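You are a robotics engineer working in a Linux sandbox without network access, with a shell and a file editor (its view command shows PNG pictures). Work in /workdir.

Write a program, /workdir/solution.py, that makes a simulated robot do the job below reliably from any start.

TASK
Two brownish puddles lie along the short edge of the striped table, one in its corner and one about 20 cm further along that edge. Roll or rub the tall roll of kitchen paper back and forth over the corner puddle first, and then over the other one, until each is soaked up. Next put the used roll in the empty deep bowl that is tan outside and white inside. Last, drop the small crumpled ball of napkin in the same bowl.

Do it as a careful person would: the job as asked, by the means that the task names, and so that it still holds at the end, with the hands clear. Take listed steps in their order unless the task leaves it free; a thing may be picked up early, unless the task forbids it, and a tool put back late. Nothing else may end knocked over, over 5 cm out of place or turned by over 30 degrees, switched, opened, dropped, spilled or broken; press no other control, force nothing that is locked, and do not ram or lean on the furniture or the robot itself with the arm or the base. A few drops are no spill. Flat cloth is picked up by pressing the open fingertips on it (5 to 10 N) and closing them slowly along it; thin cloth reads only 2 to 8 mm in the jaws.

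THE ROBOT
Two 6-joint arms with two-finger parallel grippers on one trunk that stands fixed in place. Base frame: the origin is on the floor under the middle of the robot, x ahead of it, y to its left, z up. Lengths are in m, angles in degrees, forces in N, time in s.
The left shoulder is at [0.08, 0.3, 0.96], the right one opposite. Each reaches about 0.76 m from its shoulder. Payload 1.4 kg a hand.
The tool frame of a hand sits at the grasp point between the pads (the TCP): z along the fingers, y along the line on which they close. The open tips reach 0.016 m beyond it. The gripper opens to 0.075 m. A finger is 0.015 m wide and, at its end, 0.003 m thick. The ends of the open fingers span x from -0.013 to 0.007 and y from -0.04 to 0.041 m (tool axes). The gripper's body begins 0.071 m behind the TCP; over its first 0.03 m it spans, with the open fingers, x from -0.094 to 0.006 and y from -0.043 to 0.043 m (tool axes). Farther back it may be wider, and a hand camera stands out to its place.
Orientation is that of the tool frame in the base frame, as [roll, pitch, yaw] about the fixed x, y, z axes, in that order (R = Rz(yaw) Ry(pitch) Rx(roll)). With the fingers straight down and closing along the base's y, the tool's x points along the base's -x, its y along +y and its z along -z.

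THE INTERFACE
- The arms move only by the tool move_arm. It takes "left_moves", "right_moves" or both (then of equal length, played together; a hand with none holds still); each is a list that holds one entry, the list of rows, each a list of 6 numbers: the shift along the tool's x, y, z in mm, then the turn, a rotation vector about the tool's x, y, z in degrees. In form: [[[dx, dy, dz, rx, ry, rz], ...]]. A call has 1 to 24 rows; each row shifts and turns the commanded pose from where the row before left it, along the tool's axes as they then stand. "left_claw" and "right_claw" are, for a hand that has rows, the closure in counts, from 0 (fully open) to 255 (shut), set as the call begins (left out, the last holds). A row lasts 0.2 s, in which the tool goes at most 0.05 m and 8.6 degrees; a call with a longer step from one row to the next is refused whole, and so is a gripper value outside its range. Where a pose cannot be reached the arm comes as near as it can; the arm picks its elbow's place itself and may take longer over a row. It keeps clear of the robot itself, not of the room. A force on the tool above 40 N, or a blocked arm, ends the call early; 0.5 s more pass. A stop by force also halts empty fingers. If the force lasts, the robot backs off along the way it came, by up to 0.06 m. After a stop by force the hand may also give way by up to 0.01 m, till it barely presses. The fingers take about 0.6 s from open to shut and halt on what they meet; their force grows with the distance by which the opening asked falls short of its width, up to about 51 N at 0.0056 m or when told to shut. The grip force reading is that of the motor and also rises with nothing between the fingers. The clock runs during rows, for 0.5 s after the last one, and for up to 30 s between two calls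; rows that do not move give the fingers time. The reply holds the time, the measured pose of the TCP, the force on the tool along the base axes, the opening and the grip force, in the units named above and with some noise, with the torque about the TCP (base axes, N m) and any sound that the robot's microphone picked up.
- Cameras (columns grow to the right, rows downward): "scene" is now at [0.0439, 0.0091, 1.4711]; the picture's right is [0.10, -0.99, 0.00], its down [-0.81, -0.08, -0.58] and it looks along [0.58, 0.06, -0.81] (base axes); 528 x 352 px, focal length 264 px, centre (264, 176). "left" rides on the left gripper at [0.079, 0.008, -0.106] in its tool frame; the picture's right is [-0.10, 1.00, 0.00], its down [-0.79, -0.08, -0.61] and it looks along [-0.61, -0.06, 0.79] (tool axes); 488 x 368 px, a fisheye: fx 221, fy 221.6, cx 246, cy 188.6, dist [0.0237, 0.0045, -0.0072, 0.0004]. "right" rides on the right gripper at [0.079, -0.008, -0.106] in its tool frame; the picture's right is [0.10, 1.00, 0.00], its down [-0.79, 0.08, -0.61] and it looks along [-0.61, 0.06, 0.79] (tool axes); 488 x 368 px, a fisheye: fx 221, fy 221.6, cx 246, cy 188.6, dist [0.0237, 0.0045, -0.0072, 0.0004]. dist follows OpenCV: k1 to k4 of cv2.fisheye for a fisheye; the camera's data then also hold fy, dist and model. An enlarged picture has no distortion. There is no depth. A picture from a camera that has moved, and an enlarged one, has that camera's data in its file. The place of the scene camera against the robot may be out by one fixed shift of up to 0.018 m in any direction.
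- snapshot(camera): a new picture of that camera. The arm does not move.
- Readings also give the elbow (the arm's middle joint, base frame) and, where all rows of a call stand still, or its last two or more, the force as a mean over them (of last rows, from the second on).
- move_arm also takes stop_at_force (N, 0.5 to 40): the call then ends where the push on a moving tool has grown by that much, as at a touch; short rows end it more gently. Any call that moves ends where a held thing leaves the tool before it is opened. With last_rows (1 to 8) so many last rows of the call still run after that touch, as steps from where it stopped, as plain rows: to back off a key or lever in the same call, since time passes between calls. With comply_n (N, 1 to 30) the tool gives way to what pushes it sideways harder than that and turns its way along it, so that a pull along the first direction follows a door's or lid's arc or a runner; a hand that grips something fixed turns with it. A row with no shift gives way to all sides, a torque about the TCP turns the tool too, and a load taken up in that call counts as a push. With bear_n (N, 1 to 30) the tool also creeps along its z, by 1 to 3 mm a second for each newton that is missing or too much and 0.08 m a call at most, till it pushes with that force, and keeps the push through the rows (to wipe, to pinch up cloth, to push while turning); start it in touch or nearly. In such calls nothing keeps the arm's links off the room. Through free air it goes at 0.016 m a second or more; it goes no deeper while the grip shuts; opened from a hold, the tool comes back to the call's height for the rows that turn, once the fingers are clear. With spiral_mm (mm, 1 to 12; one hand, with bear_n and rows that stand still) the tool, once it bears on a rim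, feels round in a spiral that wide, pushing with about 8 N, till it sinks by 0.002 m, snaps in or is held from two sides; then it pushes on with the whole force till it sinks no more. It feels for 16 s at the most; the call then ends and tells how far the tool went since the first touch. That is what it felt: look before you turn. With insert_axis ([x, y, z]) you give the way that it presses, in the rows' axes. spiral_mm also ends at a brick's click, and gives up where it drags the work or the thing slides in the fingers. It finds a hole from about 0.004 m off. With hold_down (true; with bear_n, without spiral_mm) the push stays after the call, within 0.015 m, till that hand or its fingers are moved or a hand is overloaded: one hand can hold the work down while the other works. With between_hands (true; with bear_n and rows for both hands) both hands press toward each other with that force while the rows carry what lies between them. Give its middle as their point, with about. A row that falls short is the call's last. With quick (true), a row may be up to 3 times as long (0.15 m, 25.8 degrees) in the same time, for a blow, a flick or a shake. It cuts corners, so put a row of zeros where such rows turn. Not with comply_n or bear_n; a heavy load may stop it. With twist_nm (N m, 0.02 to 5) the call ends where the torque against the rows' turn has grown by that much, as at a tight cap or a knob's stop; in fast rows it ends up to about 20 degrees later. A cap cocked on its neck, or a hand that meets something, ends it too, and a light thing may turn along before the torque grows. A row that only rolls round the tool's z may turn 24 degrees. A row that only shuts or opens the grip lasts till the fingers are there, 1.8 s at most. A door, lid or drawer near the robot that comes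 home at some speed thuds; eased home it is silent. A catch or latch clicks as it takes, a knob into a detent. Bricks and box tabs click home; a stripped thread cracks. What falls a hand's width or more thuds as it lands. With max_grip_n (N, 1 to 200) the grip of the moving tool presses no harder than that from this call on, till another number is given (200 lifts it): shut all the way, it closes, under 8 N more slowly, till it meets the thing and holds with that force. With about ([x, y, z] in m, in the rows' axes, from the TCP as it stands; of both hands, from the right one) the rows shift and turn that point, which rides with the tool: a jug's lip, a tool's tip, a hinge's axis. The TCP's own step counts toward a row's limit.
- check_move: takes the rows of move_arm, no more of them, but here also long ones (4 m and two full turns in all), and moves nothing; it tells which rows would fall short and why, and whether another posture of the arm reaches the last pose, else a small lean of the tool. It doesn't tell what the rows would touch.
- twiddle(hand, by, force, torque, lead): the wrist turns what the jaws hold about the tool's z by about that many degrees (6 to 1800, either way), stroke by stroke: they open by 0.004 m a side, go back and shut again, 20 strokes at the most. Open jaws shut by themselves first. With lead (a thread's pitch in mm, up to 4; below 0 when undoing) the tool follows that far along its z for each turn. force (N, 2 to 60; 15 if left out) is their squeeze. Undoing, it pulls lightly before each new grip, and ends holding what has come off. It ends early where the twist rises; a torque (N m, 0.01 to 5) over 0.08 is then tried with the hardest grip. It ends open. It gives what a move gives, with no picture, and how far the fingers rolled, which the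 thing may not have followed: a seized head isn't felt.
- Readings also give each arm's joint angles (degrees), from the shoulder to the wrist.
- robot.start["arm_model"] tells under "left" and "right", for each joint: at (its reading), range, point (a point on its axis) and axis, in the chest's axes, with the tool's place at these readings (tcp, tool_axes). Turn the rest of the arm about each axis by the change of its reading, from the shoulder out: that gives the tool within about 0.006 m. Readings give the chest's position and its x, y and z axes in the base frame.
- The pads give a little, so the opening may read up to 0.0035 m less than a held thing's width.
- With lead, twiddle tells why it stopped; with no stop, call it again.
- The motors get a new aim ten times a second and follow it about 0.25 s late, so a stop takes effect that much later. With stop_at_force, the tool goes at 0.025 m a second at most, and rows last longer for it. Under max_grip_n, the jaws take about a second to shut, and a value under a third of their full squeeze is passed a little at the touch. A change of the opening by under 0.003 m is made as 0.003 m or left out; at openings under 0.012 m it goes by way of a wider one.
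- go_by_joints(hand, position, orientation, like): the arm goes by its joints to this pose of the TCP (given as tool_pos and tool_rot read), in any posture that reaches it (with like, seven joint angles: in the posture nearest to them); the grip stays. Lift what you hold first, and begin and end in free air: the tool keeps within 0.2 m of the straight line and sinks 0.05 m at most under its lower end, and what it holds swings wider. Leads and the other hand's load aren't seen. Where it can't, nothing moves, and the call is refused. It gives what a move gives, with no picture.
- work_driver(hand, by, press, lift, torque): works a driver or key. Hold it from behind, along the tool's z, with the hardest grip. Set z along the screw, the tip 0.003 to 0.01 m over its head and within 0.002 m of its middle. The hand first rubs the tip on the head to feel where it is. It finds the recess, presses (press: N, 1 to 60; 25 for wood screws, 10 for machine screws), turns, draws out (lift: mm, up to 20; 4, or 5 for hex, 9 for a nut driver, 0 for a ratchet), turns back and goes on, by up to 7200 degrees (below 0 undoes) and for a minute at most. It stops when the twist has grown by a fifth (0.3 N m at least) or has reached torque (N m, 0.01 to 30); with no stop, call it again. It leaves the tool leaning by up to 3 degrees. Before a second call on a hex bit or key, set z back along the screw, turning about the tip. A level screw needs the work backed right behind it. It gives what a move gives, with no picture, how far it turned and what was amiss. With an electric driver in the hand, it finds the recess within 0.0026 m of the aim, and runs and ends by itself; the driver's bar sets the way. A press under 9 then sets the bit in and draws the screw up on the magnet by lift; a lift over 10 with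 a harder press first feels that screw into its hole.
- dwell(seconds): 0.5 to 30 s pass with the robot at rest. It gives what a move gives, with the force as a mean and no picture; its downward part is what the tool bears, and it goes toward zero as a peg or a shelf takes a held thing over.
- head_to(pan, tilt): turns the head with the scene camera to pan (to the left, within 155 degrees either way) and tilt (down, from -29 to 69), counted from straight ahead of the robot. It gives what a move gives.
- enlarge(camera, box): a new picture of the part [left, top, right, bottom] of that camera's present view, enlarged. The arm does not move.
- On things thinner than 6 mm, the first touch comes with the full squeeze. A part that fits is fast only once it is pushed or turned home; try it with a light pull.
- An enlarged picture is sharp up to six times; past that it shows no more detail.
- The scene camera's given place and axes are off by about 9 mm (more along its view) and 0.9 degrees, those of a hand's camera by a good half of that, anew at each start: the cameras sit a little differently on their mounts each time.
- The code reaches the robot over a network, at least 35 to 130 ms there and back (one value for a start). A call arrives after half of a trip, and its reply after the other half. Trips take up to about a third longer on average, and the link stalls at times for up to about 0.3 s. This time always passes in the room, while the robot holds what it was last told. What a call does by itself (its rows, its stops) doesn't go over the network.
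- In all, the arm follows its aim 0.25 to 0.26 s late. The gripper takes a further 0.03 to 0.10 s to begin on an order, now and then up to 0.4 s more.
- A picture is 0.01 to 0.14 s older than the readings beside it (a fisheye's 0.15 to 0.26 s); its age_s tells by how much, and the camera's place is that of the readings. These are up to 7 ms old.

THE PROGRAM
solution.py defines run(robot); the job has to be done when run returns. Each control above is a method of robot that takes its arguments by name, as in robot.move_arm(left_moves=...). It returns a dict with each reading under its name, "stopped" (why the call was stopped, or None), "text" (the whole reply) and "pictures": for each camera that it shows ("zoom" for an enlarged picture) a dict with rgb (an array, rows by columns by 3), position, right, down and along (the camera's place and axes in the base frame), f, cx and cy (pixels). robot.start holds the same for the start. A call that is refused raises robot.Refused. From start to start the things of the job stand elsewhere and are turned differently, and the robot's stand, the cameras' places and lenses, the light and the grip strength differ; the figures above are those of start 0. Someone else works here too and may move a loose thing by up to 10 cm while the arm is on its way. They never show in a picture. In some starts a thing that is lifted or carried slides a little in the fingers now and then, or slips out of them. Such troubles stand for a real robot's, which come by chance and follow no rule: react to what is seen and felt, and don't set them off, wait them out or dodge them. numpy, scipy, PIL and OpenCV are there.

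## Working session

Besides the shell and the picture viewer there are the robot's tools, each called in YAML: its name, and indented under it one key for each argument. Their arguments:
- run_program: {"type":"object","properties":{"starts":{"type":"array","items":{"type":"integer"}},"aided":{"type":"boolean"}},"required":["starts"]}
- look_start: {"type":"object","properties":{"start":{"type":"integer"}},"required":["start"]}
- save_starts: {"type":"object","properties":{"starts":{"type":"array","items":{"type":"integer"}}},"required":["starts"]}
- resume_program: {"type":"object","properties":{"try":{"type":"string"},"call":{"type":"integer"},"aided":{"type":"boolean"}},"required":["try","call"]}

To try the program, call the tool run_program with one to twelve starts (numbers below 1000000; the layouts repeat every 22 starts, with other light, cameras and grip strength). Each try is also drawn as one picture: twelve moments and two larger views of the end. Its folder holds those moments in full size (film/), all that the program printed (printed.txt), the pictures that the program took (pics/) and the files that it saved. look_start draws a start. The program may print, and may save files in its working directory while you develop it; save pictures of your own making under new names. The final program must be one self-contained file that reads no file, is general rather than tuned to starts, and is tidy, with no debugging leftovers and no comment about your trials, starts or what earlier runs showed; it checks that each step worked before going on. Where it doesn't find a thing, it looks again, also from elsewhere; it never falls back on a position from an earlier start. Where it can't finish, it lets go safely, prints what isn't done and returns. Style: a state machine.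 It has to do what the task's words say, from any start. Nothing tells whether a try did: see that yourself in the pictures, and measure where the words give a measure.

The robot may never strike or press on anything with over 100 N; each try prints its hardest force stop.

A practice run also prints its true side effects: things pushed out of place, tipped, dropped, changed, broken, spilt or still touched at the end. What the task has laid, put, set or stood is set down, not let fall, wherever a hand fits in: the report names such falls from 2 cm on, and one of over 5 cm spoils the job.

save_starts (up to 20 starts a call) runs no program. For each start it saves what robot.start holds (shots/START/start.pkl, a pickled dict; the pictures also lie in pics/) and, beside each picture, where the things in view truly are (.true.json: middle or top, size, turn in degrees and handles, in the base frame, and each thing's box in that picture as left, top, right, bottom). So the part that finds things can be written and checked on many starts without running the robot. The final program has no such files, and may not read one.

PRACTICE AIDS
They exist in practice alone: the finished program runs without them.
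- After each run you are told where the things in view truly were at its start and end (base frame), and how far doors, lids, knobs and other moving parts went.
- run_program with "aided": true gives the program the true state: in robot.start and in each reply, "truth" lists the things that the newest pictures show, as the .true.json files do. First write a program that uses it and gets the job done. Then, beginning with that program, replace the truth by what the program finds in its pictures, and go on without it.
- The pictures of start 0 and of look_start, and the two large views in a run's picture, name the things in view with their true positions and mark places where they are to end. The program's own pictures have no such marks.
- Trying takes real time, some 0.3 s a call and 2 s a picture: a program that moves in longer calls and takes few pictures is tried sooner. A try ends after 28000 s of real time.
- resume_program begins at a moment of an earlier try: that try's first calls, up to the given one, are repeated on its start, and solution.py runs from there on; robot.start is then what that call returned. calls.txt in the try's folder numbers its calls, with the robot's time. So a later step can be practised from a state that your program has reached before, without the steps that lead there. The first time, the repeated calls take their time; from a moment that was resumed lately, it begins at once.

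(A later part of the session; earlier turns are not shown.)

```bash
cd /workdir; ls; ls runs | tail -20; wc -l src/*; cat tools/b.sh tools/lg.sh
```

```text
__pycache__
pics
runs
shots
solution.py
src
start0
tools
view
019_start17
019_start18
019_start21
019_start7
020_start1
020_start10
020_start100
020_start101
020_start102
020_start103
020_start104
020_start105
020_start12
020_start17
020_start21
020_start7
021_start103
021_start105
021_start12
021_start17
   210 src/arm.py
   241 src/core.py
    40 src/dev.py
    21 src/exp1.py
    49 src/exp2.py
    19 src/exp3.py
    37 src/exp4.py
    16 src/exp5.py
    63 src/exp6.py
    28 src/exp7.py
    41 src/exp8.py
    18 src/exp9.py
   170 src/find.py
   422 src/hands.py
   227 src/hands_old.py
   459 src/job.py
    41 src/napkin.py
   189 src/rollfit.py
   153 src/rollfit_old.py
  2444 total
#!/bin/bash
cd /workdir; tools/build.sh core.py arm.py rollfit.py find.py napkin.py dev.py hands.py job.py; python3 -m pyflakes solution.py 2>/dev/null
#!/bin/bash
# lg.sh RUN[_startN] [grep -v pattern]
for d in /workdir/runs/$1*; do [[ $1 == *_start* && $d != */$1 ]] && continue; echo "== ${d##*_start}"; cut -c1-200 $d/log.txt | sed 's/n roll //; s/array//g; s/  */ /g; s/\[ /[/g; s/ \]/]/g; s/\. / /g; s/\.\]/]/g' | grep -vE "${2:-^$}"; done
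```

```bash
cd /workdir; cat src/core.py src/arm.py
```

```text
from collections import Counter
from copy import copy
from enum import Enum
from itertools import product

import cv2
import numpy as np
from scipy.ndimage import gaussian_filter1d, maximum_filter1d
from scipy.optimize import least_squares
from scipy.spatial.transform import Rotation

UP = np.array([0.0, 0.0, 1.0])
STAR = np.vstack([np.eye(3), -np.eye(3)])
TABLE_Z = 0.85
ROLL_RADIUS, ROLL_LENGTH, CORE_RADIUS = 0.0335, 0.198, 0.016
FLAP_OUT, FLAP_WIDTH, FLAP_LENGTH = 0.0345, 0.056, 0.152
FLAP_REACH = float(np.hypot(FLAP_OUT, FLAP_WIDTH))
BOWL_RADIUS, BOWL_LIP_RADIUS, BOWL_FOOT_RADIUS, BOWL_HEIGHT = 0.099, 0.102, 0.068, 0.13
NAPKIN_RADIUS = 0.022
HALF_ROLL = ROLL_LENGTH / 2
STANDING = UP * (TABLE_Z + HALF_ROLL)


def unit(v):
    v = np.asarray(v, float)
    return v / np.linalg.norm(v, axis=-1, keepdims=True)


def flat(point):
    return np.array([point[0], point[1], 0.0])


def turn(rotvec_deg):
    return Rotation.from_rotvec(np.asarray(rotvec_deg, float), degrees=True).as_matrix()


def turn_of(matrix):
    return Rotation.from_matrix(matrix).as_rotvec(degrees=True)


def tool_frame(yaw, pitch, roll=0.0):
    """Tool axes for fingers that head along yaw and point pitch degrees below level."""
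    level = np.array([[0.0, 0.0, 1.0], [0.0, 1.0, 0.0], [-1.0, 0.0, 0.0]])
    return turn([0, 0, yaw]) @ turn([0, pitch, 0]) @ level @ turn([0, 0, roll])


def wrap(degrees):
    return (degrees + 180) % 360 - 180


def level_way(yaw):
    return np.array([np.cos(np.radians(yaw)), np.sin(np.radians(yaw)), 0.0])


def grid(*axes):
    return np.stack(np.meshgrid(*axes, indexing="ij"), -1).reshape(-1, len(axes))


def ring(radii, count, z=0.0):
    angles = np.arange(count) * 2 * np.pi / count
    return np.array([[r * np.cos(a), r * np.sin(a), z] for r in radii for a in angles])


def across(axes):
    """Two unit vectors square to each of the given ones."""
    first = unit(np.cross(axes, [0.13, 0.99, 0.05]))
    return first, np.cross(axes, first)


def dot(a, b):
    return np.einsum("...i,...i->...", a, b)


def ramp(value, start, end):
    return np.clip((value - start) / (end - start), 0, 1).astype(np.float32)


def saturate(value, knee):
    return value / (value + knee)


class Roll:
    """The roll's middle, its axis, and the way to its flap's edge: a zero vector while that isn't known.

    The flap is the loose last sheet. A held roll's axis points to the held end."""

    CIRCLE = ring([1.0], 12)[:, :2]

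    def __init__(self, centre, axis, flap=(0, 0, 0)):
        self.centre, self.axis, self.flap = centre, axis, np.array(flap) - axis * (axis @ flap)

    def carried_to(self, position, axes):
        return Roll(position + axes @ self.centre, axes @ self.axis, axes @ self.flap)

    def seen_from(self, position, axes):
        return self.carried_to(-position @ axes, axes.T)

    def along(self, reach, count):
        return self.centre + np.outer(np.linspace(-reach, reach, count), self.axis)

    @property
    def end(self):
        return self.centre + HALF_ROLL * self.axis

    @property
    def flap_edge(self):
        return self.along(FLAP_LENGTH / 2, 7) + FLAP_REACH * self.flap

    @property
    def lowest(self):
        """The height of its lowest point above the table."""
        rim = self.centre[2] - abs(self.axis[2]) * HALF_ROLL - np.hypot(*self.axis[:2]) * ROLL_RADIUS
        return min(rim, self.flap_edge[:, 2].min()) - TABLE_Z

    def points(self, margin=0.005):
        """Points that enclose it."""
        circle = (ROLL_RADIUS + margin) * self.CIRCLE @ np.array(across(self.axis))
        return np.vstack([(self.along(HALF_ROLL + margin, 9)[:, None] + circle).reshape(-1, 3), self.flap_edge])

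    def distance(self, points):
        """How far points lie from it."""
        def from_rod(centre, radius, half):
            along = (points - centre) @ self.axis
            aside = np.linalg.norm(points - centre - along[..., None] * self.axis, axis=-1) - radius
            beyond = np.abs(along) - half
            return np.hypot(np.maximum(aside, 0), np.maximum(beyond, 0)) + np.minimum(np.maximum(aside, beyond), 0)

        return np.minimum(from_rod(self.centre, ROLL_RADIUS, HALF_ROLL),
                          from_rod(self.centre + (FLAP_REACH - 0.012) * self.flap, 0.012, FLAP_LENGTH / 2))


class View:
    """One picture with its camera's geometry."""

    def __init__(self, picture):
        self.rgb = np.asarray(picture["rgb"], np.float32)
        self.origin = np.array(picture["position"], float)
        self.axes = np.column_stack([picture["right"], picture["down"], picture["along"]])
        self.focal = np.array([picture["f"], picture.get("fy", picture["f"])], float)
        self.centre = np.array([picture["cx"], picture["cy"]], float) - 0.5
        self.dist = picture["dist"] if picture.get("model") == "fisheye" else None
        self.smooth = cv2.GaussianBlur(self.rgb, (0, 0), 0.8)

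    def carried_to(self, position, axes):
        """This view, given in a frame, when that frame stands at a pose."""
        view = copy(self)
        view.origin, view.axes = position + axes @ self.origin, axes @ self.axes
        return view

    def seen_from(self, position, axes):
        """This view in the frame that stands at a pose."""
        return self.carried_to(-position @ axes, axes.T)

    def _bend(self, angle):
        a2 = angle * angle
        k = self.dist
        return 1 + a2 * (k[0] + a2 * (k[1] + a2 * (k[2] + a2 * k[3])))

    def project(self, points):
        local = (np.asarray(points) - self.origin) @ self.axes
        if self.dist is None:
            scale = 1 / np.maximum(local[..., 2], 1e-3)
        else:
            radius = np.maximum(np.hypot(local[..., 0], local[..., 1]), 1e-9)
            angle = np.arctan2(radius, local[..., 2])
            scale = angle * self._bend(np.minimum(angle, 1.6)) / radius
        return self.centre + self.focal * local[..., :2] * scale[..., None]

    def rays(self, pixels):
        flat = (np.asarray(pixels, float) - self.centre) / self.focal
        if self.dist is None:
            local = np.concatenate([flat, np.ones_like(flat[..., :1])], -1)
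        else:
            radius = np.maximum(np.linalg.norm(flat, axis=-1, keepdims=True), 1e-9)
            angle = radius
            for _ in range(6):
                angle = radius / self._bend(angle)
            local = np.concatenate([flat / radius * np.sin(angle), np.cos(angle)], -1)
        return unit(local @ self.axes.T)

    def on_level(self, pixels, z):
        rays = self.rays(pixels)
        return self.origin + rays * ((z - self.origin[2]) / rays[..., 2:])

    def shows(self, pixels, margin=2):
        height, width = self.rgb.shape[:2]
        inside = ((pixels >= margin) & (pixels <= np.array([width, height]) - 1 - margin)).all(-1)
        if self.dist is not None:
            inside &= np.linalg.norm(pixels - self.centre, axis=-1) < 0.49 * width
        return inside

    def colours(self, pixels, image=None):
        image = self.smooth if image is None else image
        flat = np.asarray(pixels, np.float32).reshape(-1, 2)
        count = len(flat)
        padded = np.zeros((-(-count // 1024) * 1024, 2), np.float32)
        padded[:count] = flat
        found = cv2.remap(image, padded.reshape(-1, 1024, 2), None, cv2.INTER_LINEAR,
                          borderMode=cv2.BORDER_REPLICATE)
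        return found.reshape((-1,) + image.shape[2:])[:count].reshape(np.shape(pixels)[:-1] + image.shape[2:])

    def at_height(self, point, z):
        """The place at this height on the line of sight to a point."""
        return self.origin + (point - self.origin) * (z - self.origin[2]) / (point[2] - self.origin[2])

    def outline(self, points, outward):
        """Pixels of outline points, and unit pixel steps that lead out of the thing there."""
        pixels = self.project(points)
        return pixels, unit(self.project(points + 1e-3 * outward) - pixels)


def finger_outline():
    """Points on the open fingers' edges as the hand camera sees them, with tangents (tool frame)."""
    edges = (([[-7.4, 37.5, 13], [-24.4, 37.5, -10], [-40, 37.5, -35]], 8, 1),
             ([[7.8, 39.3, 12], [7.8, 44, -14.9], [7.8, 56.9, -46]], 8, -1),
             ([[5.1, 38.3, 16], [5.1, 39.2, 16]], 2, -1))
    points, tangents = [], []
    for side in (-1, 1):
        for corners, count, sense in edges:
            corners = np.array(corners) * [1, side, 1] / 1000
            for a, b in zip(corners[:-1], corners[1:]):
                points += [a + (b - a) * (i + 0.5) / count for i in range(count)]
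                tangents += [unit(b - a) * side * sense] * count
    return np.array(points), np.array(tangents)


def camera_shift(view):
    """How far a hand camera sits from its given place, from a view of the open fingers (both in the tool frame)."""
    points, tangents = finger_outline()
    along = unit(view.project(points + 1e-3 * tangents) - view.project(points))
    out, light = np.column_stack([-along[:, 1], along[:, 0]]), view.smooth.max(2) + 10

    def score(shifts, reach):
        pixels = view.project(points - shifts[:, None])
        return np.tanh(3 * np.log(view.colours(pixels + reach * out, light)
                                  / view.colours(pixels - reach * out, light))).mean(1)

    shifts = grid(np.arange(-15, 16, 1.5), np.arange(-10, 11, 1.0), np.arange(-18, 19, 1.5)) / 1000
    shifts = shifts[np.argmax(score(shifts, 2.0))] + grid(*[np.arange(-2, 2.1, 0.25)] * 3) / 1000
    scores = score(shifts, 0.6)
    return shifts[scores >= np.quantile(scores, 0.995)].mean(0)


HAND_BALLS = np.array([[83, 0, -112, 23], [42, 0, -125, 18], [-44, 0, -105, 52], [-44, 0, -166, 45],
                       [-8, 44, -45, 16], [-8, -44, -45, 16], [-45, 38, -52, 20], [-45, -38, -52, 20],
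                       [-2, 39, 8, 9], [-2, -39, 8, 9], [-5, 41, -15, 12], [-5, -41, -15, 12]]) / 1000


class Blocked(Exception):
    """A move ended early."""


class Lost(Exception):
    """What the hand held has left it."""


def swing_about(position, axes, point, rotvec):
    rotation = turn(rotvec)
    return point + rotation @ (position - point), rotation @ axes


class Arm:
    """One arm. Its poses are the read ones put right by the wrist joints' offsets."""

    def __init__(self, robot, side):
        self.robot, self.side = robot, side
        model = robot.start["arm_model"][side]
        points = np.array(model["point"]) + robot.start["chest position"]
        tcp = np.array(model["tcp"]) + robot.start["chest position"]
        axes = Rotation.from_matrix(np.array(model["tool_axes"]).T).as_matrix()
        wrist = points[6] + axes[:, 2] * (axes[:, 2] @ (points[5] - points[6]))
        self.base = np.r_[points[0, :2], points[1, 2]]
        self.shoulder_offset = np.linalg.norm(points[1] - self.base)
        self.links = np.linalg.norm(points[3] - points[1]), np.linalg.norm(points[4] - points[3])
        self.roll_limit = model["range"][6][1]
        self.pitch_limit = (model["range"][4][1] - model["at"][4]
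                            + np.degrees(np.arccos(unit(points[4] - points[3]) @ unit(wrist - points[4]))))
        self.to_wrist = axes.T @ (wrist - tcp)
        self.wrist_link = np.linalg.norm(wrist - points[4])
        self.home = tcp, axes
        self.camera_shift = np.zeros(3)
        self.least_gap = -1.0
        self.bend, self.twist, self.offset = 0.0, 0.0, np.zeros(3)
        self.read(robot.start)
        self.command = self.reading
        self.camera = View(robot.start["pictures"][side]).seen_from(*self.reading)

    def joints_of(self, position, axes):
        """The wrist's middle, the point where the hand pitches, and the axis of that pitch."""
        wrist = position + axes @ self.to_wrist
        normal = unit(np.cross(UP, wrist - self.base))
        return wrist, wrist - self.wrist_link * unit(axes[:, 2] - normal * (normal @ axes[:, 2])), normal

    def bent(self, position, axes, bend, twist):
        wrist, pitch_point, normal = self.joints_of(position, axes)
        return swing_about(*swing_about(position, axes, wrist, twist * axes[:, 2]), pitch_point, bend * normal)

    def calibrate(self, bend, twist):
        self.bend, self.twist = bend, twist
        self.offset = self.home[0] - self.bent(*self.home, bend, twist)[0]
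        self.position, self.axes = self.to_true(*self.reading)

    def to_true(self, position, axes):
        position, axes = self.bent(position, axes, self.bend, self.twist)
        return position + self.offset, axes

    def to_read(self, position, axes):
        return self.bent(position - self.offset, axes, -self.bend, -self.twist)

    @property
    def aim(self):
        return self.to_true(*self.command)

    def read(self, reply):
        self.reply = reply
        self.reading = (np.array(reply[self.side + "_tool_pos"]),
                        Rotation.from_euler("xyz", reply[self.side + "_tool_rot"], degrees=True).as_matrix())
        self.position, self.axes = self.to_true(*self.reading)
        self.gap = reply[self.side + "_finger_gap"]

    def heading(self, point):
        way = np.asarray(point)[:2] - (self.base + self.offset)[:2]
        return float(np.degrees(np.arctan2(way[1], way[0])))

    def margins(self, position, axes):
        """How much farther the arm stretches from this pose, and the degrees left to pitch and to turn the wrist."""
        _, pitch_point, normal = self.joints_of(position - self.offset, axes)
        outward, (upper, lower) = np.array([normal[1], -normal[0], 0.0]), self.links
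        way = pitch_point - self.base - self.shoulder_offset * outward
        stretch = np.linalg.norm(way)
        inner = np.arccos(np.clip((stretch ** 2 + lower ** 2 - upper ** 2) / (2 * stretch * lower), -1, 1))
        forearm = np.arctan2(way @ outward, way[2]) + inner
        pitch = wrap(np.degrees(np.arctan2(axes[:, 2] @ outward, axes[2, 2]) - forearm))
        sway = np.degrees(np.arcsin(np.clip(normal @ axes[:, 2], -1, 1)))
        roll = np.degrees(np.arctan2(normal @ axes[:, 0], normal @ axes[:, 1]))
        return (upper + lower - 0.011 - stretch, self.pitch_limit - 4 - pitch,
                min(pitch + 70, 77 - abs(sway), self.roll_limit - 4 - abs(roll), 500 * (stretch - 0.11)))

    def spare(self, position, axes):
        """How far this pose lies inside the arm's reach, with the elbow usefully bent; below 0: outside."""
        stretch, *degrees = self.margins(position, axes)
        return min(stretch, 0.003 * min(degrees))

    def within_reach(self, position, axes):
        """The pose, drawn in or with the fingers raised as far as the arm needs."""
        for _ in range(60):
            stretch, pitch, _ = self.margins(position, axes)
            heading = self.heading(position)
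            if pitch < 0:
                axes = turn(level_way(heading - 90)) @ axes
            elif stretch < 0.003:
                position = position - 0.004 * level_way(heading)
            else:
                break
        return position, axes

    def hull(self, position, axes):
        """Balls that cover the hand and the wrist: middles and radii."""
        pitch_point = self.joints_of(position - self.offset, axes)[1] + self.offset
        return np.vstack([position + HAND_BALLS[:, :3] @ axes.T, pitch_point]), np.r_[HAND_BALLS[:, 3], 0.045]

    def solids(self):
        """The hand and the forearm as clouds of points, to tell what they hide."""
        middles, radii = self.hull(self.position, self.axes)
        balls = middles[:, None] + 1.15 * radii[:, None, None] * STAR
        elbow = balls[-1] - middles[-1] + self.reply[self.side + "_elbow"]
        return [balls[:3].reshape(-1, 3), balls[2:].reshape(-1, 3), np.vstack([balls[-1], elbow])]

    def follow(self, poses, step=0.035, angle=7.0, claw=None, **options):
        """Commands the tool through poses on straight lines."""
        stations, (position, axes) = [self.command], self.aim
        for goal, goal_axes in poses:
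            way, swing = np.asarray(goal) - position, turn_of(axes.T @ goal_axes)
            count = max(1, int(np.ceil(max(np.linalg.norm(way) / step, np.linalg.norm(swing) / angle))))
            stations += [self.to_read(position + way * k / count, axes @ turn(swing * k / count))
                         for k in range(1, count + 1)]
            position, axes = np.asarray(goal), goal_axes
        rows = [np.r_[1000 * a.T @ (q - p), turn_of(a.T @ b)].tolist()
                for (p, a), (q, b) in zip(stations[:-1], stations[1:])]
        if claw is not None:
            options[self.side + "_claw"] = int(claw)
        for first in range(0, len(rows), 24):
            options[self.side + "_moves"] = [rows[first:first + 24]]
            self.read(self.robot.move_arm(**options))
            watch(self)  # DEBUG
            ended = self.reply["stopped"] or "out of reach" in self.reply["text"]
            self.command = self.reading if ended else stations[min(first + 24, len(rows))]
            if self.gap < self.least_gap:
                raise Lost
            if ended:
                raise Blocked(self.reply["stopped"] or "out of reach")

    def resume(self):
        """After a move that ended early, makes the commanded pose known again."""
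        position, axes = self.reading
        self.read(self.robot.go_by_joints(hand=self.side, position=position.tolist(),
                                          orientation=Rotation.from_matrix(axes).as_euler("xyz", degrees=True).tolist(),
                                          like=self.reply[self.side + "_joint angles"]))
        self.command = position, axes

    def move(self, position, axes=None, **options):
        self.follow([(position, self.aim[1] if axes is None else axes)], **options)

    def shift(self, way, **options):
        self.move(self.aim[0] + way, **options)

    def glide(self, position, axes):
        """Moves slowly to a pose, aiming beside it by as much as the tool now trails its command."""
        aim, aim_axes = self.aim
        self.move(position + flat(aim - self.position), aim_axes @ self.axes.T @ axes, step=0.01, angle=3)

    def trim(self, target, tolerance=0.001):
        """Brings the fingers onto a target, across their length, by the wrist's light joints alone."""
        for _ in range(4):
            miss = (target - self.position) @ self.axes
            if np.hypot(*miss[:2]) < tolerance:
                break
            position, axes = self.aim
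            wrist, pitch_point, normal = self.joints_of(position - self.offset, axes)
            wrist, pitch_point = wrist + self.offset, pitch_point + self.offset
            sway = unit(np.cross(axes[:, 2], normal))
            effects = np.column_stack([np.cross(sway, position - wrist), np.cross(normal, position - pitch_point)])
            angles = np.clip(np.degrees(np.linalg.solve((axes.T @ effects)[:2], miss[:2])), -4, 4)
            self.move(*swing_about(*swing_about(position, axes, wrist, angles[0] * sway),
                                   pitch_point, angles[1] * normal))

    def settle(self, position, axes):
        """Moves to a pose and makes up for the joints' friction and sag."""
        self.move(position, axes, step=0.012)
        along = (position - self.position) @ self.axes[:, 2]
        if abs(along) > 0.003:
            self.shift(along * self.axes[:, 2])
        self.trim(position, 0.002)

    def grip(self, claw, **options):
        self.follow([self.aim] * 4, claw=claw, **options)

    def find_camera(self):
        """Finds where the hand's camera truly sits, from its picture of the open fingers."""
        self.camera_shift = camera_shift(self.camera)
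        self.camera.origin += self.camera_shift

    def view_of(self, picture):
        """A picture that the hand's camera has just taken, placed where that camera truly is."""
        view = View(picture).seen_from(*self.reading)
        view.origin += self.camera_shift
        return view.carried_to(self.position, self.axes)

    def look(self):
        self.follow([self.aim])
        return self.view_of(self.robot.snapshot(camera=self.side)["pictures"][self.side])
```

```bash
cd /workdir; cat src/hands.py src/dev.py
```

```text
GRIP_PITCH, GRIP_DEPTH = 28, 0.017
PARKED = np.array([0.33, 0.42, 1.08]), tool_frame(25, 50)
# The clear part of the table, counted from the corner puddle, and the height of what stands around it.
CLEAR_LOW, CLEAR_HIGH, CLUTTER_HEIGHT = np.array([-0.09, -0.485]), np.array([0.43, 0.07]), 0.11


def bowl_distance(points, bowl):
    """How far points lie from the bowl's wall."""
    local = np.stack([np.linalg.norm(points[..., :2] - bowl[:2], axis=-1) - BOWL_FOOT_RADIUS,
                      points[..., 2] - TABLE_Z], -1)
    wall = np.array([BOWL_RADIUS - BOWL_FOOT_RADIUS, BOWL_HEIGHT])
    return np.linalg.norm(local - np.clip(local @ wall / (wall @ wall), 0, 1)[..., None] * wall, axis=-1)


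def room_in_bowl(points, bowl):
    """How far points lie inside the bowl's wall, or inside a funnel over its rim."""
    radius = np.interp(points[..., 2] - TABLE_Z, [0, BOWL_HEIGHT, 1], [BOWL_FOOT_RADIUS, BOWL_RADIUS, 1])
    return radius - 0.003 - np.linalg.norm(points[..., :2] - bowl[:2], axis=-1)


def roll_frame(yaw, lean=0.0):
    """Axes of a roll whose top leans back, against yaw."""
    return turn([0, 0, yaw]) @ turn([0, -lean, 0])


def best_of(plans):
    """Of plans that each begin with their merit, the rest of the best one."""
    return max(plans, key=lambda plan: plan[0])[1:]


class Handling:
    """The left arm's moves among the things on the table."""

    def __init__(self, robot):
        self.arm = Arm(robot, "left")
        self.bowl = self.napkin = self.puddles = None
        self.roll = None  # the roll while it is out of the hand
        self.hold = None  # the roll while it is held, in the tool frame
        self.wrist_sightings, self.roll_sighting = [], None

    @property
    def held(self):
        return self.hold.carried_to(self.arm.position, self.arm.axes)

    @property
    def hold_pitch(self):
        """The hand's pitch at which the held roll hangs upright."""
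        return np.degrees(np.arctan2(-self.hold.axis[2], -self.hold.axis[0]))

    @property
    def firm(self):
        """Whether the roll sits at the right angle and deep enough in the fingers to work with."""
        depth = self.hold.end @ self.hold.axis + 0.008
        return abs(self.hold_pitch - GRIP_PITCH) < 9 and abs(depth - GRIP_DEPTH - 0.003) < 0.0095

    def carry_pose(self, place, height, frame):
        """The pose that brings the held roll's foot over place, its lowest point at this height above the table."""
        axis = self.hold.axis
        left = unit(np.array([0.0, 1.0, 0.0]) - axis * axis[1])
        axes = frame @ np.array([np.cross(left, axis), left, axis])
        position = place - axes @ (self.hold.centre - axis * HALF_ROLL)
        return position + UP * (height - self.hold.carried_to(position, axes).lowest), axes

    def upright_over(self, place, height, aside=0.0):
        return self.carry_pose(place, height, roll_frame(self.arm.heading(place) + aside))

    def clearance(self, position, axes, ignore=()):
        """The least room between the hand, with the roll if it holds it, and the things around."""
        middles, radii = self.arm.hull(position, axes)
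        room = [middles[:, 2] - radii - TABLE_Z + 0.012]
        if self.hold and "roll" not in ignore:
            roll = self.hold.carried_to(position, axes)
            middles = np.vstack([middles, roll.along(0.085, 7), roll.flap_edge])
            radii = np.r_[radii, [ROLL_RADIUS + 0.003] * 7, [0.002] * 7]
        if self.roll and "roll" not in ignore:
            room.append(self.roll.distance(middles) - radii)
        if self.bowl is not None:
            room.append(bowl_distance(middles, self.bowl) - radii)
        if self.napkin is not None and "napkin" not in ignore:
            room.append(np.linalg.norm(middles - self.napkin, axis=1) - radii - NAPKIN_RADIUS)
        if self.puddles is not None:
            x, y, z = (middles - self.puddles[0]).T
            room.append(np.maximum(np.minimum(CLEAR_HIGH[0] - x, y - CLEAR_LOW[1]), z - CLUTTER_HEIGHT) + 0.02 - radii)
        return np.concatenate(room).min()

    def path_room(self, poses):
        """The least room on the straight way through these poses; below 0 also where the arm doesn't reach."""
        room = 1.0
        for (a, a_axes), (b, b_axes) in zip(poses[:-1], poses[1:]):
            swing = turn_of(a_axes.T @ b_axes)
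            for share in np.linspace(0, 1, 2 + int(np.linalg.norm(b - a) / 0.02 + np.linalg.norm(swing) / 8))[1:]:
                pose = a + share * (b - a), a_axes @ turn(share * swing)
                room = min(room, self.clearance(*pose), 0.04 + 10 * self.arm.spare(*pose))
                if self.hold:
                    room = min(room, self.hold.carried_to(*pose).lowest)
        return room

    def travel(self, position, axes, step=0.025):
        """Goes to a pose by the plainest way that keeps clear of things."""
        arm = self.arm
        start, goal = arm.aim, arm.within_reach(position, axes)

        def drawn(pose, back, up):
            return arm.within_reach(pose[0] - back * level_way(arm.heading(pose[0])) + up * UP, pose[1])

        ways = [[goal]]
        for back, up in ((0, 0.04), (0.05, 0.02), (0.04, 0.08), (0.12, 0.05), (0.08, 0.15), (0.16, 0.15)):
            ways += [[drawn(goal, back, up), goal], [drawn(start, back, up), goal],
                     [drawn(start, back, up), drawn(goal, back, up), goal]]
        wanted = min(0.04, self.path_room([start, start]), self.path_room([goal, goal])) - 0.004
        rooms = []
        for way in ways:
            rooms.append(self.path_room([start] + way))
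            if rooms[-1] >= wanted:
                break
        if max(rooms) < max(wanted - 0.005, 0.01): print('  tight way', round(max(rooms), 3), round(wanted, 3))  # DEBUG
        arm.follow(ways[int(np.argmax(rooms))], step=step)

    def rise(self, height, way=UP):
        arm = self.arm
        arm.move(*arm.within_reach(arm.position + height * way, arm.axes), step=0.012)

    def sink(self, depth, up=UP, step=0.004):
        """Moves the hand against up by depth; returns True as soon as it bears on something."""
        arm, stalled = self.arm, 0
        goal = arm.position @ up - depth
        while arm.position @ up > goal + 0.0015:
            before = arm.position
            arm.shift(-step * up)
            stalled = stalled + 1 if (before - arm.position) @ up < 0.45 * step else 0
            if stalled == 2:
                return True
        return False

    def close_on(self, least_gap, most_gap):
        """Shuts the fingers; whether they hold something of this width, which is watched from then on."""
        self.arm.grip(255)
        holds = least_gap < self.arm.gap < most_gap
        self.arm.least_gap = least_gap if holds else -1.0
        return holds

    def open_hand(self):
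        self.hold, self.arm.least_gap = None, -1.0
        self.arm.grip(0)

    def calibrate_wrist(self, roll):
        """Finds the wrist's offsets from sightings of the roll, which stands upright on the table."""
        arm = self.arm
        self.wrist_sightings.append((arm.reading, roll.seen_from(arm.position, arm.axes)))

        def misses(offsets):
            arm.calibrate(*offsets)
            rolls = [seen.carried_to(*arm.to_true(*reading)) for reading, seen in self.wrist_sightings]
            return np.ravel([[(r.centre[2] - STANDING[2]) / 0.002, *np.degrees(r.axis[:2]) / 1.5] for r in rolls])

        arm.calibrate(*least_squares(misses, [arm.bend, arm.twist], loss="soft_l1").x)
        centre = self.wrist_sightings[-1][1].carried_to(arm.position, arm.axes).centre
        self.roll = Roll(flat(centre) + STANDING, UP)

    def study_roll(self):
        """Looks at the standing roll with the hand's camera; False if it isn't where it was thought to be."""
        arm = self.arm
        for distance, height, pitch in ((0.15, 0.07, 35), (0.11, 0.06, 27)):
            centre = self.roll.centre
            yaw = arm.heading(centre)
            distance = min(distance, np.linalg.norm((centre - arm.base)[:2]) - 0.28)
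            self.travel(centre - distance * level_way(yaw) + height * UP, tool_frame(yaw, pitch), step=0.03)
            spread, tilt = (0.008, 2) if self.wrist_sightings else (0.02, 4)
            view = arm.look()
            keep('study', view, self, self.roll, arm.position, spread, tilt)  # DEBUG
            roll, fit = fit_roll(view, self.roll, arm.position, spread, tilt)
            print('  study', roll.centre, np.degrees(roll.axis[:2]), round(fit, 2))  # DEBUG
            if fit < 0.22:
                return False
            self.calibrate_wrist(roll)
        return True

    def plan_grip(self):
        """The best grip on an end of the roll, short of its flap, or None.

        Returns the roll with its axis toward that end, the hand's pose, and its offset before it closes in."""
        lying, plans = self.roll.axis[2] < 0.3, []
        grips = [(pitch, 0) for pitch in range(-14, 61 if lying else GRIP_PITCH + 1, 2)]
        grips += [(pitch, 180) for pitch in range(20, 61, 4) if lying]
        for axis in [self.roll.axis, -self.roll.axis][:1 + lying]:
            roll = Roll(self.roll.centre, axis)
            ahead = level_way(self.arm.heading(roll.end)) - UP * (1 - axis[2])
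            ahead = unit(ahead - axis * (axis @ ahead))
            for aside, (pitch, spin), past in product(range(-60, 61, 12), grips, (0.002, -0.004)):
                frame = np.column_stack([ahead, np.cross(axis, ahead), axis]) @ turn([0, 0, aside])
                lift = (0.007 - past * np.sin(np.radians(pitch))) / np.cos(np.radians(pitch)) - GRIP_DEPTH
                point, axes = roll.end + frame @ [past, 0, lift], frame @ tool_frame(0, pitch, spin)
                hover = frame @ ([-0.06, 0, 0] if lying else [0, 0, 0.04])
                spare = min(self.arm.spare(point + share * hover, axes) for share in (0, 0.75))
                if spare < -0.01:
                    continue
                room = min(self.clearance(point + share * hover, axes, ["roll"]) for share in (0, 1))
                merit = (8000 * (min(spare, 0.002) + min(room, 0.015)) + 2000 * past
                         - abs(pitch - GRIP_PITCH) - 0.3 * (abs(aside) * (not lying) + spin))
                if room > 0.003:
                    plans.append((merit, roll, point, axes, hover))
        return best_of(plans) if plans else None

    def grasp_roll(self, roll, point, axes, hover):
        """Brings the open fingers over the roll's end under the hand camera's eye and shuts them."""
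        arm, standing, sightings = self.arm, roll.axis[2] == 1, [self.roll_sighting]
        print('  plan', roll.axis, axes[:, 2], 'pitch', round(np.degrees(np.arctan2(-roll.axis @ axes[:, 2], -roll.axis @ axes[:, 0]))), 'spare', round(arm.spare(point, axes), 3))  # DEBUG
        self.travel(point + 1.3 * hover - 0.05 * axes[:, 2], axes)
        for back in (0.05, 0.0):
            arm.settle(*arm.within_reach(point + hover - back * axes[:, 2], axes))
            view = arm.look()
            keep('near', view, self, roll, roll.end, 0.004, 1 if standing else 4)  # DEBUG
            seen, fit = fit_roll(view, roll, roll.end, 0.004, 1 if standing else 4)
            print('  near', seen.end, np.degrees(seen.axis - roll.axis), round(fit, 2))  # DEBUG
            if fit < 0.18:
                return False
            swing = np.eye(3) if standing else turn(np.degrees(np.cross(roll.axis, seen.axis)))
            point, axes, hover = seen.end + swing @ (point - roll.end), swing @ axes, swing @ hover
            roll = Roll(seen.end - swing @ roll.axis * HALF_ROLL, swing @ roll.axis)
            sightings.append((view, seen))
        if standing:
            roll = Roll(roll.centre, UP, find_flap(sightings))
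            print('  flap err', tflap(self, roll))  # DEBUG
        up = unit(hover)
        arm.shift(point + 0.65 * hover - arm.position, step=0.008)
        arm.trim(point + 0.65 * hover)
        self.sink(0.32 * hover @ up, up)
        arm.trim(point + up * ((arm.position - point) @ up))
        self.sink((arm.position - point) @ up, up)
        print('  sunk', ((arm.position - point) * 1000).round(1)); tr(arm)  # DEBUG
        if (arm.position - point) @ up > 0.009 or not self.close_on(0.035, 0.07):
            self.open_hand()
            self.rise(1.25, hover)
            return False
        self.hold, self.roll = roll.seen_from(arm.position, arm.axes), None
        print('  hold', (self.hold.centre*1000).round(1), arm.gap)  # DEBUG
        return True

    def check_hold(self):
        """Sees with the hand's camera whether the roll has slid in the fingers; True if it sits firmly."""
        view = self.arm.look()
        keep('hold', view, self)  # DEBUG
        slide = rim_shift(view.seen_from(self.arm.position, self.arm.axes), self.hold)
        self.hold.centre = self.hold.centre + slide * self.hold.axis
        print('  check hold', round(slide * 1000), 'pitch', round(self.hold_pitch), 'depth', round(1000 * self.hold.end @ self.hold.axis + 8), self.firm, 'err', ((self.held.centre - ttrue(self, 'kitchen roll')) * 1000).round())  # DEBUG
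        return self.firm

    def lift_roll(self, height=0.06):
        self.rise(height - self.held.lowest)

    def touch_down(self, place, aside=0.0):
        """From above a place, brings the held roll upright onto the table."""
        self.arm.move(*self.upright_over(place, 0.024, aside), step=0.01)
        return self.sink(0.05)

    def let_roll_go(self):
        self.arm.shift(0.004 * UP)
        self.roll = self.held
        self.open_hand()
        self.rise(0.07)

    def plan_laying(self):
        """The pose that lays the held roll, level as it is, crosswise and near."""
        arm, roll, plans = self.arm, self.held, []
        for x, y, yaw in grid(np.arange(0.03, 0.2, 0.03), np.arange(-0.24, 0.0, 0.04), np.arange(-90, 91, 10)):
            swing = turn([0, 0, yaw])
            end = flat(self.puddles[0]) + [x, y, roll.end[2]]
            pose = end + swing @ (arm.position - roll.end), swing @ arm.axes
            ends = self.hold.carried_to(*pose).along(HALF_ROLL, 2)
            inside = np.min(np.minimum((ends - self.puddles[0])[:, 0] - 0.02, -(ends - self.puddles[0])[:, 1]))
            room = min(inside + 0.02, self.clearance(*pose), arm.spare(*pose) + 0.015, 0.02)
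            plans.append((10 * room - np.linalg.norm((ends - arm.base)[:, :2], axis=1).max(), *pose))
        return best_of(plans)

    def rub(self, tracks):
        """Rubs the roll's foot back and forth across the fingers, on tracks given by middle and half length."""
        arm, first = self.arm, self.off_bowl(tracks[0][0])
        self.travel(*self.upright_over(first, 0.05))
        if not self.check_hold():
            return False
        touched = self.touch_down(first)
        if touched:
            frame, height = roll_frame(arm.heading(first)), self.hold.carried_to(*arm.aim).lowest
            print('  touched', round(self.held.lowest, 4), round(height, 4))  # DEBUG
            for middle, half in tracks:
                ends = [middle + frame[:, 1] * half * side for side in (0, 1, -1, 1, -1, 0)]
                arm.follow([self.carry_pose(self.off_bowl(end), height, frame) for end in ends], step=0.012)
        self.lift_roll()
        return touched

    def off_bowl(self, place):
        """The place, moved out to where an upright roll stays clear of the bowl."""
        way = flat(place - self.bowl)
        return place + unit(way) * max(0.0, BOWL_RADIUS + ROLL_RADIUS + 0.012 - np.linalg.norm(way))

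    def plan_pinch(self, ball):
        """The room that the arm has to spare when it takes the ball, and its best pose for that."""
        plans, ignore = [], ["napkin", "roll"] if self.hold else ["napkin"]
        for aside, pitch in grid([0, -15, 15, -30, 30, -45, 45, -60], np.arange(42, 71, 4)):
            yaw = self.arm.heading(ball) + aside
            point, axes = flat(ball) - 0.005 * level_way(yaw) + UP * (TABLE_Z + 0.022), tool_frame(yaw, pitch)
            poses = [(point + rise * UP, axes) for rise in (0.004, 0.04)]
            margin = min(min(self.arm.spare(*pose), self.clearance(*pose, ignore) - 0.006) for pose in poses)
            plans.append((min(margin, 0.012) + 2e-5 * (pitch - 0.5 * abs(aside)), margin, point, axes))
        return best_of(plans)

    def rake_pose(self, ball, pull, gap, aside):
        """The pose that sets the roll's foot behind the ball, as upright as the reach allows."""
        for lean in range(0, 52, 3):
            frame = roll_frame(self.arm.heading(ball) + aside, lean)
            axis = frame[:, 2]
            normal = unit(pull - UP * (pull @ axis) / axis[2])
            on_axis = ball - normal * (ROLL_RADIUS + NAPKIN_RADIUS + gap)
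            foot = on_axis + axis * (TABLE_Z + 0.011 + ROLL_RADIUS * np.hypot(*axis[:2]) - on_axis[2]) / axis[2]
            position, axes = self.carry_pose(foot, 0.011, frame)
            if self.arm.spare(position + 0.03 * UP, axes) > 0.004:
                break
        position, axes = self.arm.within_reach(position, axes)
        body = Roll(self.hold.centre, self.hold.axis)
        while body.carried_to(position, axes).distance(ball) < NAPKIN_RADIUS - 0.004:
            position = position + 0.002 * UP
        return position, axes

    def plan_rake(self):
        """The poses of the best short pull on the ball that keeps clear of the bowl, and where it leaves the ball."""
        ball, plans = self.napkin, []
        now = self.plan_pinch(ball)[0]
        for veer, length in grid([0, 20, 40, 60, 80], [0.035, 0.06]):
            pull = level_way(self.arm.heading(ball) + 180 - veer)
            after = ball + pull * length
            gain = min(self.plan_pinch(after)[0], 0.014) - now
            apart = min(np.linalg.norm(flat(after - self.bowl)), 0.2)
            for aside in (0, -15, -30, -45):
                poses = [self.rake_pose(ball + pull * length * share, pull, 0.014 * (share == 0), aside)
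                         for share in np.linspace(0, 1, 4)]
                room = min(self.clearance(*pose, ["napkin"]) for pose in poses)
                perch = self.hold.carried_to(*poses[0]).lowest
                merit = min(room, 0.045) + 0.5 * gain + 0.3 * apart - 2 * perch + 2e-5 * (aside - veer) - 0.01 * length
                if room > 0.012 and gain > 0:
                    plans.append((merit, poses, after, (veer, length, aside, room, perch, gain)))
        if plans: print('  rake', np.round(best_of(plans)[2], 3))  # DEBUG
        return best_of(plans)[:2] if plans else None

    def rake(self, poses, after):
        """Draws the ball nearer with the roll's foot."""
        arm, (position, axes), planned = self.arm, poses[0], self.hold.centre
        self.travel(position + 0.06 * UP, axes)
        if not self.check_hold():
            return
        poses = [(point + frame @ (planned - self.hold.centre), frame) for point, frame in poses]
        position = poses[0][0]
        arm.settle(position + 0.03 * UP, axes)
        arm.shift(-0.02 * UP, step=0.008)
        arm.trim(position)
        for (old, old_axes), (new, new_axes) in zip(poses[:-1], poses[1:]):
            arm.move(arm.aim[0] + new - old, new_axes @ old_axes.T @ arm.aim[1], step=0.006, angle=3)
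            arm.trim(new, 0.003)
        self.napkin = after
        self.lift_roll(0.07)

    def stow_pose(self, height):
        """The pose in which the held roll, its foot at this height, and the hand have most room at the bowl."""
        plans, offsets = [], np.vstack([np.zeros(3), ring([0.008, 0.016, 0.024], 12)])
        for lean in range(0, 46, 3):
            position, axes = self.carry_pose(self.bowl, height, roll_frame(self.arm.heading(self.bowl), lean))
            points, (middles, radii) = self.hold.carried_to(position, axes).points(0), self.arm.hull(position, axes)
            rooms = np.minimum(room_in_bowl(points + offsets[:, None], self.bowl).min(1),
                               (bowl_distance(middles + offsets[:, None], self.bowl) - radii).min(1))
            for offset, room in zip(offsets, rooms):
                short = min(self.arm.spare(position + offset + 0.015 * UP, axes) - 0.006, 0)
                merit = min(room, 0.03) + 5 * short - 1e-4 * lean - 0.2 * np.linalg.norm(offset)
                plans.append((merit, position + offset, axes, (lean, *(1000 * offset[:2]), 1000 * room, 1000 * short)))
        if height < 0.01: print('  stow', np.round(best_of(plans)[2]))  # DEBUG
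        return best_of(plans)[:2]

    def lower_into_bowl(self, most):
        """Lowers the roll till it bears; where that is higher than most, draws it out again and returns False."""
        arm = self.arm
        poses = [self.stow_pose(height) for height in (0.15, 0.11, 0.07, 0.005)]
        poses[-1:] = [(poses[-1][0] + rise * UP, poses[-1][1]) for rise in (0.04, 0.024)]
        for pose in poses:
            arm.glide(*pose)
            print('     off', ((self.held.along(HALF_ROLL, 2) - self.hold.carried_to(*pose).along(HALF_ROLL, 2)) * 1000).round().ravel())  # DEBUG
        rests = self.sink(0.045) and self.held.lowest < most
        print('  in bowl', rests, round(self.held.lowest, 3), 'err', ((self.held.centre - ttrue(self, 'kitchen roll')) * 1000).round())  # DEBUG
        if not rests:
            arm.follow(poses[2::-1], step=0.008)
        return rests

    def pinch_napkin(self):
        """From above the ball, lowers the fingers round it and shuts them."""
        arm = self.arm
        _, point, axes = self.plan_pinch(self.napkin)
        arm.settle(*arm.within_reach(point + 0.04 * UP, axes))
        arm.shift(-0.018 * UP, step=0.008)
        if self.sink(arm.position[2] - point[2]):
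            point = flat(point) + UP * arm.position[2]
        arm.trim(point, 0.002)
        tr(arm, 'crumpled napkin')  # DEBUG
        pinched = self.close_on(0.006, 0.06)
        if pinched:
            self.napkin = None
        else:
            self.open_hand()
        self.rise(0.08)
        return pinched

    def drop_pose(self):
        """The pose from which the ball falls into the freest part of the bowl."""
        plans = []
        for spot in self.bowl + ring([0.03, 0.045, 0.06], 18):
            shaft = spot + np.outer([0.09, 0.13, 0.17], UP)
            free = min(self.roll.distance(shaft).min(), room_in_bowl(shaft[1], self.bowl))
            for height, pitch in grid([0.16, 0.19, 0.23], np.arange(0, 51, 10)):
                point, axes = spot + height * UP, tool_frame(self.arm.heading(spot), pitch)
                room, spare = self.clearance(point, axes), self.arm.spare(point, axes)
                merit = 10 * min(spare, 0.004) + 2 * min(room, 0.012) + 0.3 * min(room, 0.03) + free - 0.1 * height
                plans.append((merit, point, axes, (free, room, spare, pitch)))
        print('  drop plan', np.round(best_of(plans)[2], 3))  # DEBUG
        return best_of(plans)[:2]

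import pickle
np.set_printoptions(precision=3, suppress=True, linewidth=200)
KNOWN, KEPT, LAST = {}, [], {}
def truth(robot_reply):
    found = {t['name']: t for t in robot_reply.get('truth', [])}
    KNOWN.update(found)
    return found
def ttrue(job, name, fresh=False):
    truth(job.arm.reply)
    return np.array(KNOWN[name]['centre']) if name in KNOWN else np.full(3, np.nan)
def terr(job, name, p, fresh=False):
    return ((p - ttrue(job, name))[:2] * 1000).round()
def tflap(job, roll):
    truth(job.arm.reply); t = KNOWN.get('kitchen roll')
    return t and (round(wrap(np.degrees(np.arctan2(roll.flap[1], roll.flap[0])) - t['yaw'] + 47)), round(wrap(t['yaw'] - 47 - job.arm.heading(roll.centre))))
def keep(tag, view, job, *more):
    truth(job.arm.reply)
    d = dict(vars(view)); d['rgb'] = view.rgb.astype(np.uint8); del d['smooth']
    hold = job.hold and vars(job.hold)
    more = [('Roll', vars(m)) if isinstance(m, Roll) else m for m in more]
    KEPT.append(tag)
    pickle.dump((d, dict(KNOWN), more, dict(bowl=job.bowl, pose=(job.arm.position, job.arm.axes), hold=hold)), open(f'v{len(KEPT):03d}_{tag}.pkl', 'wb'))
def tr(arm, name='kitchen roll'):
    truth(arm.reply); t = KNOWN.get(name)
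    if t: print('     true', name[-6:], t['centre'], 'tilt', t['tilt'], 'in hand', ((t['centre']-arm.position)@arm.axes*1000).round(1))
def watch(arm):
    T = truth(arm.reply); now = round(arm.reply['time_s'])
    if arm.reply.get('sound'): print('     ~', now, 'sound', arm.reply['sound'])
    for name, t in T.items():
        if name.endswith('el pan'): continue
        held = arm.least_gap > 0 and name == ('kitchen roll' if arm.least_gap > 0.02 else 'crumpled napkin')
        p = (t['centre']-arm.position)@arm.axes if held else np.array(t['centre'])
        if name in LAST and LAST[name][0] == held and np.linalg.norm(p-LAST[name][1]) < (0.005 if held or name == 'enamel bowl' else 0.012): continue
        if name in LAST and LAST[name][0] == held: print('     ~', now, name[-6:], 'IN HAND' if held else 'moved', (LAST[name][1]*1000).round(), '->', (p*1000).round(), 'tilt', t.get('tilt'), 'gap', arm.gap)
        LAST[name] = held, p
import builtins
_log = open('log.txt', 'w')
def print(*a, **k):
    builtins.print(*a, **k, file=_log, flush=True)
```

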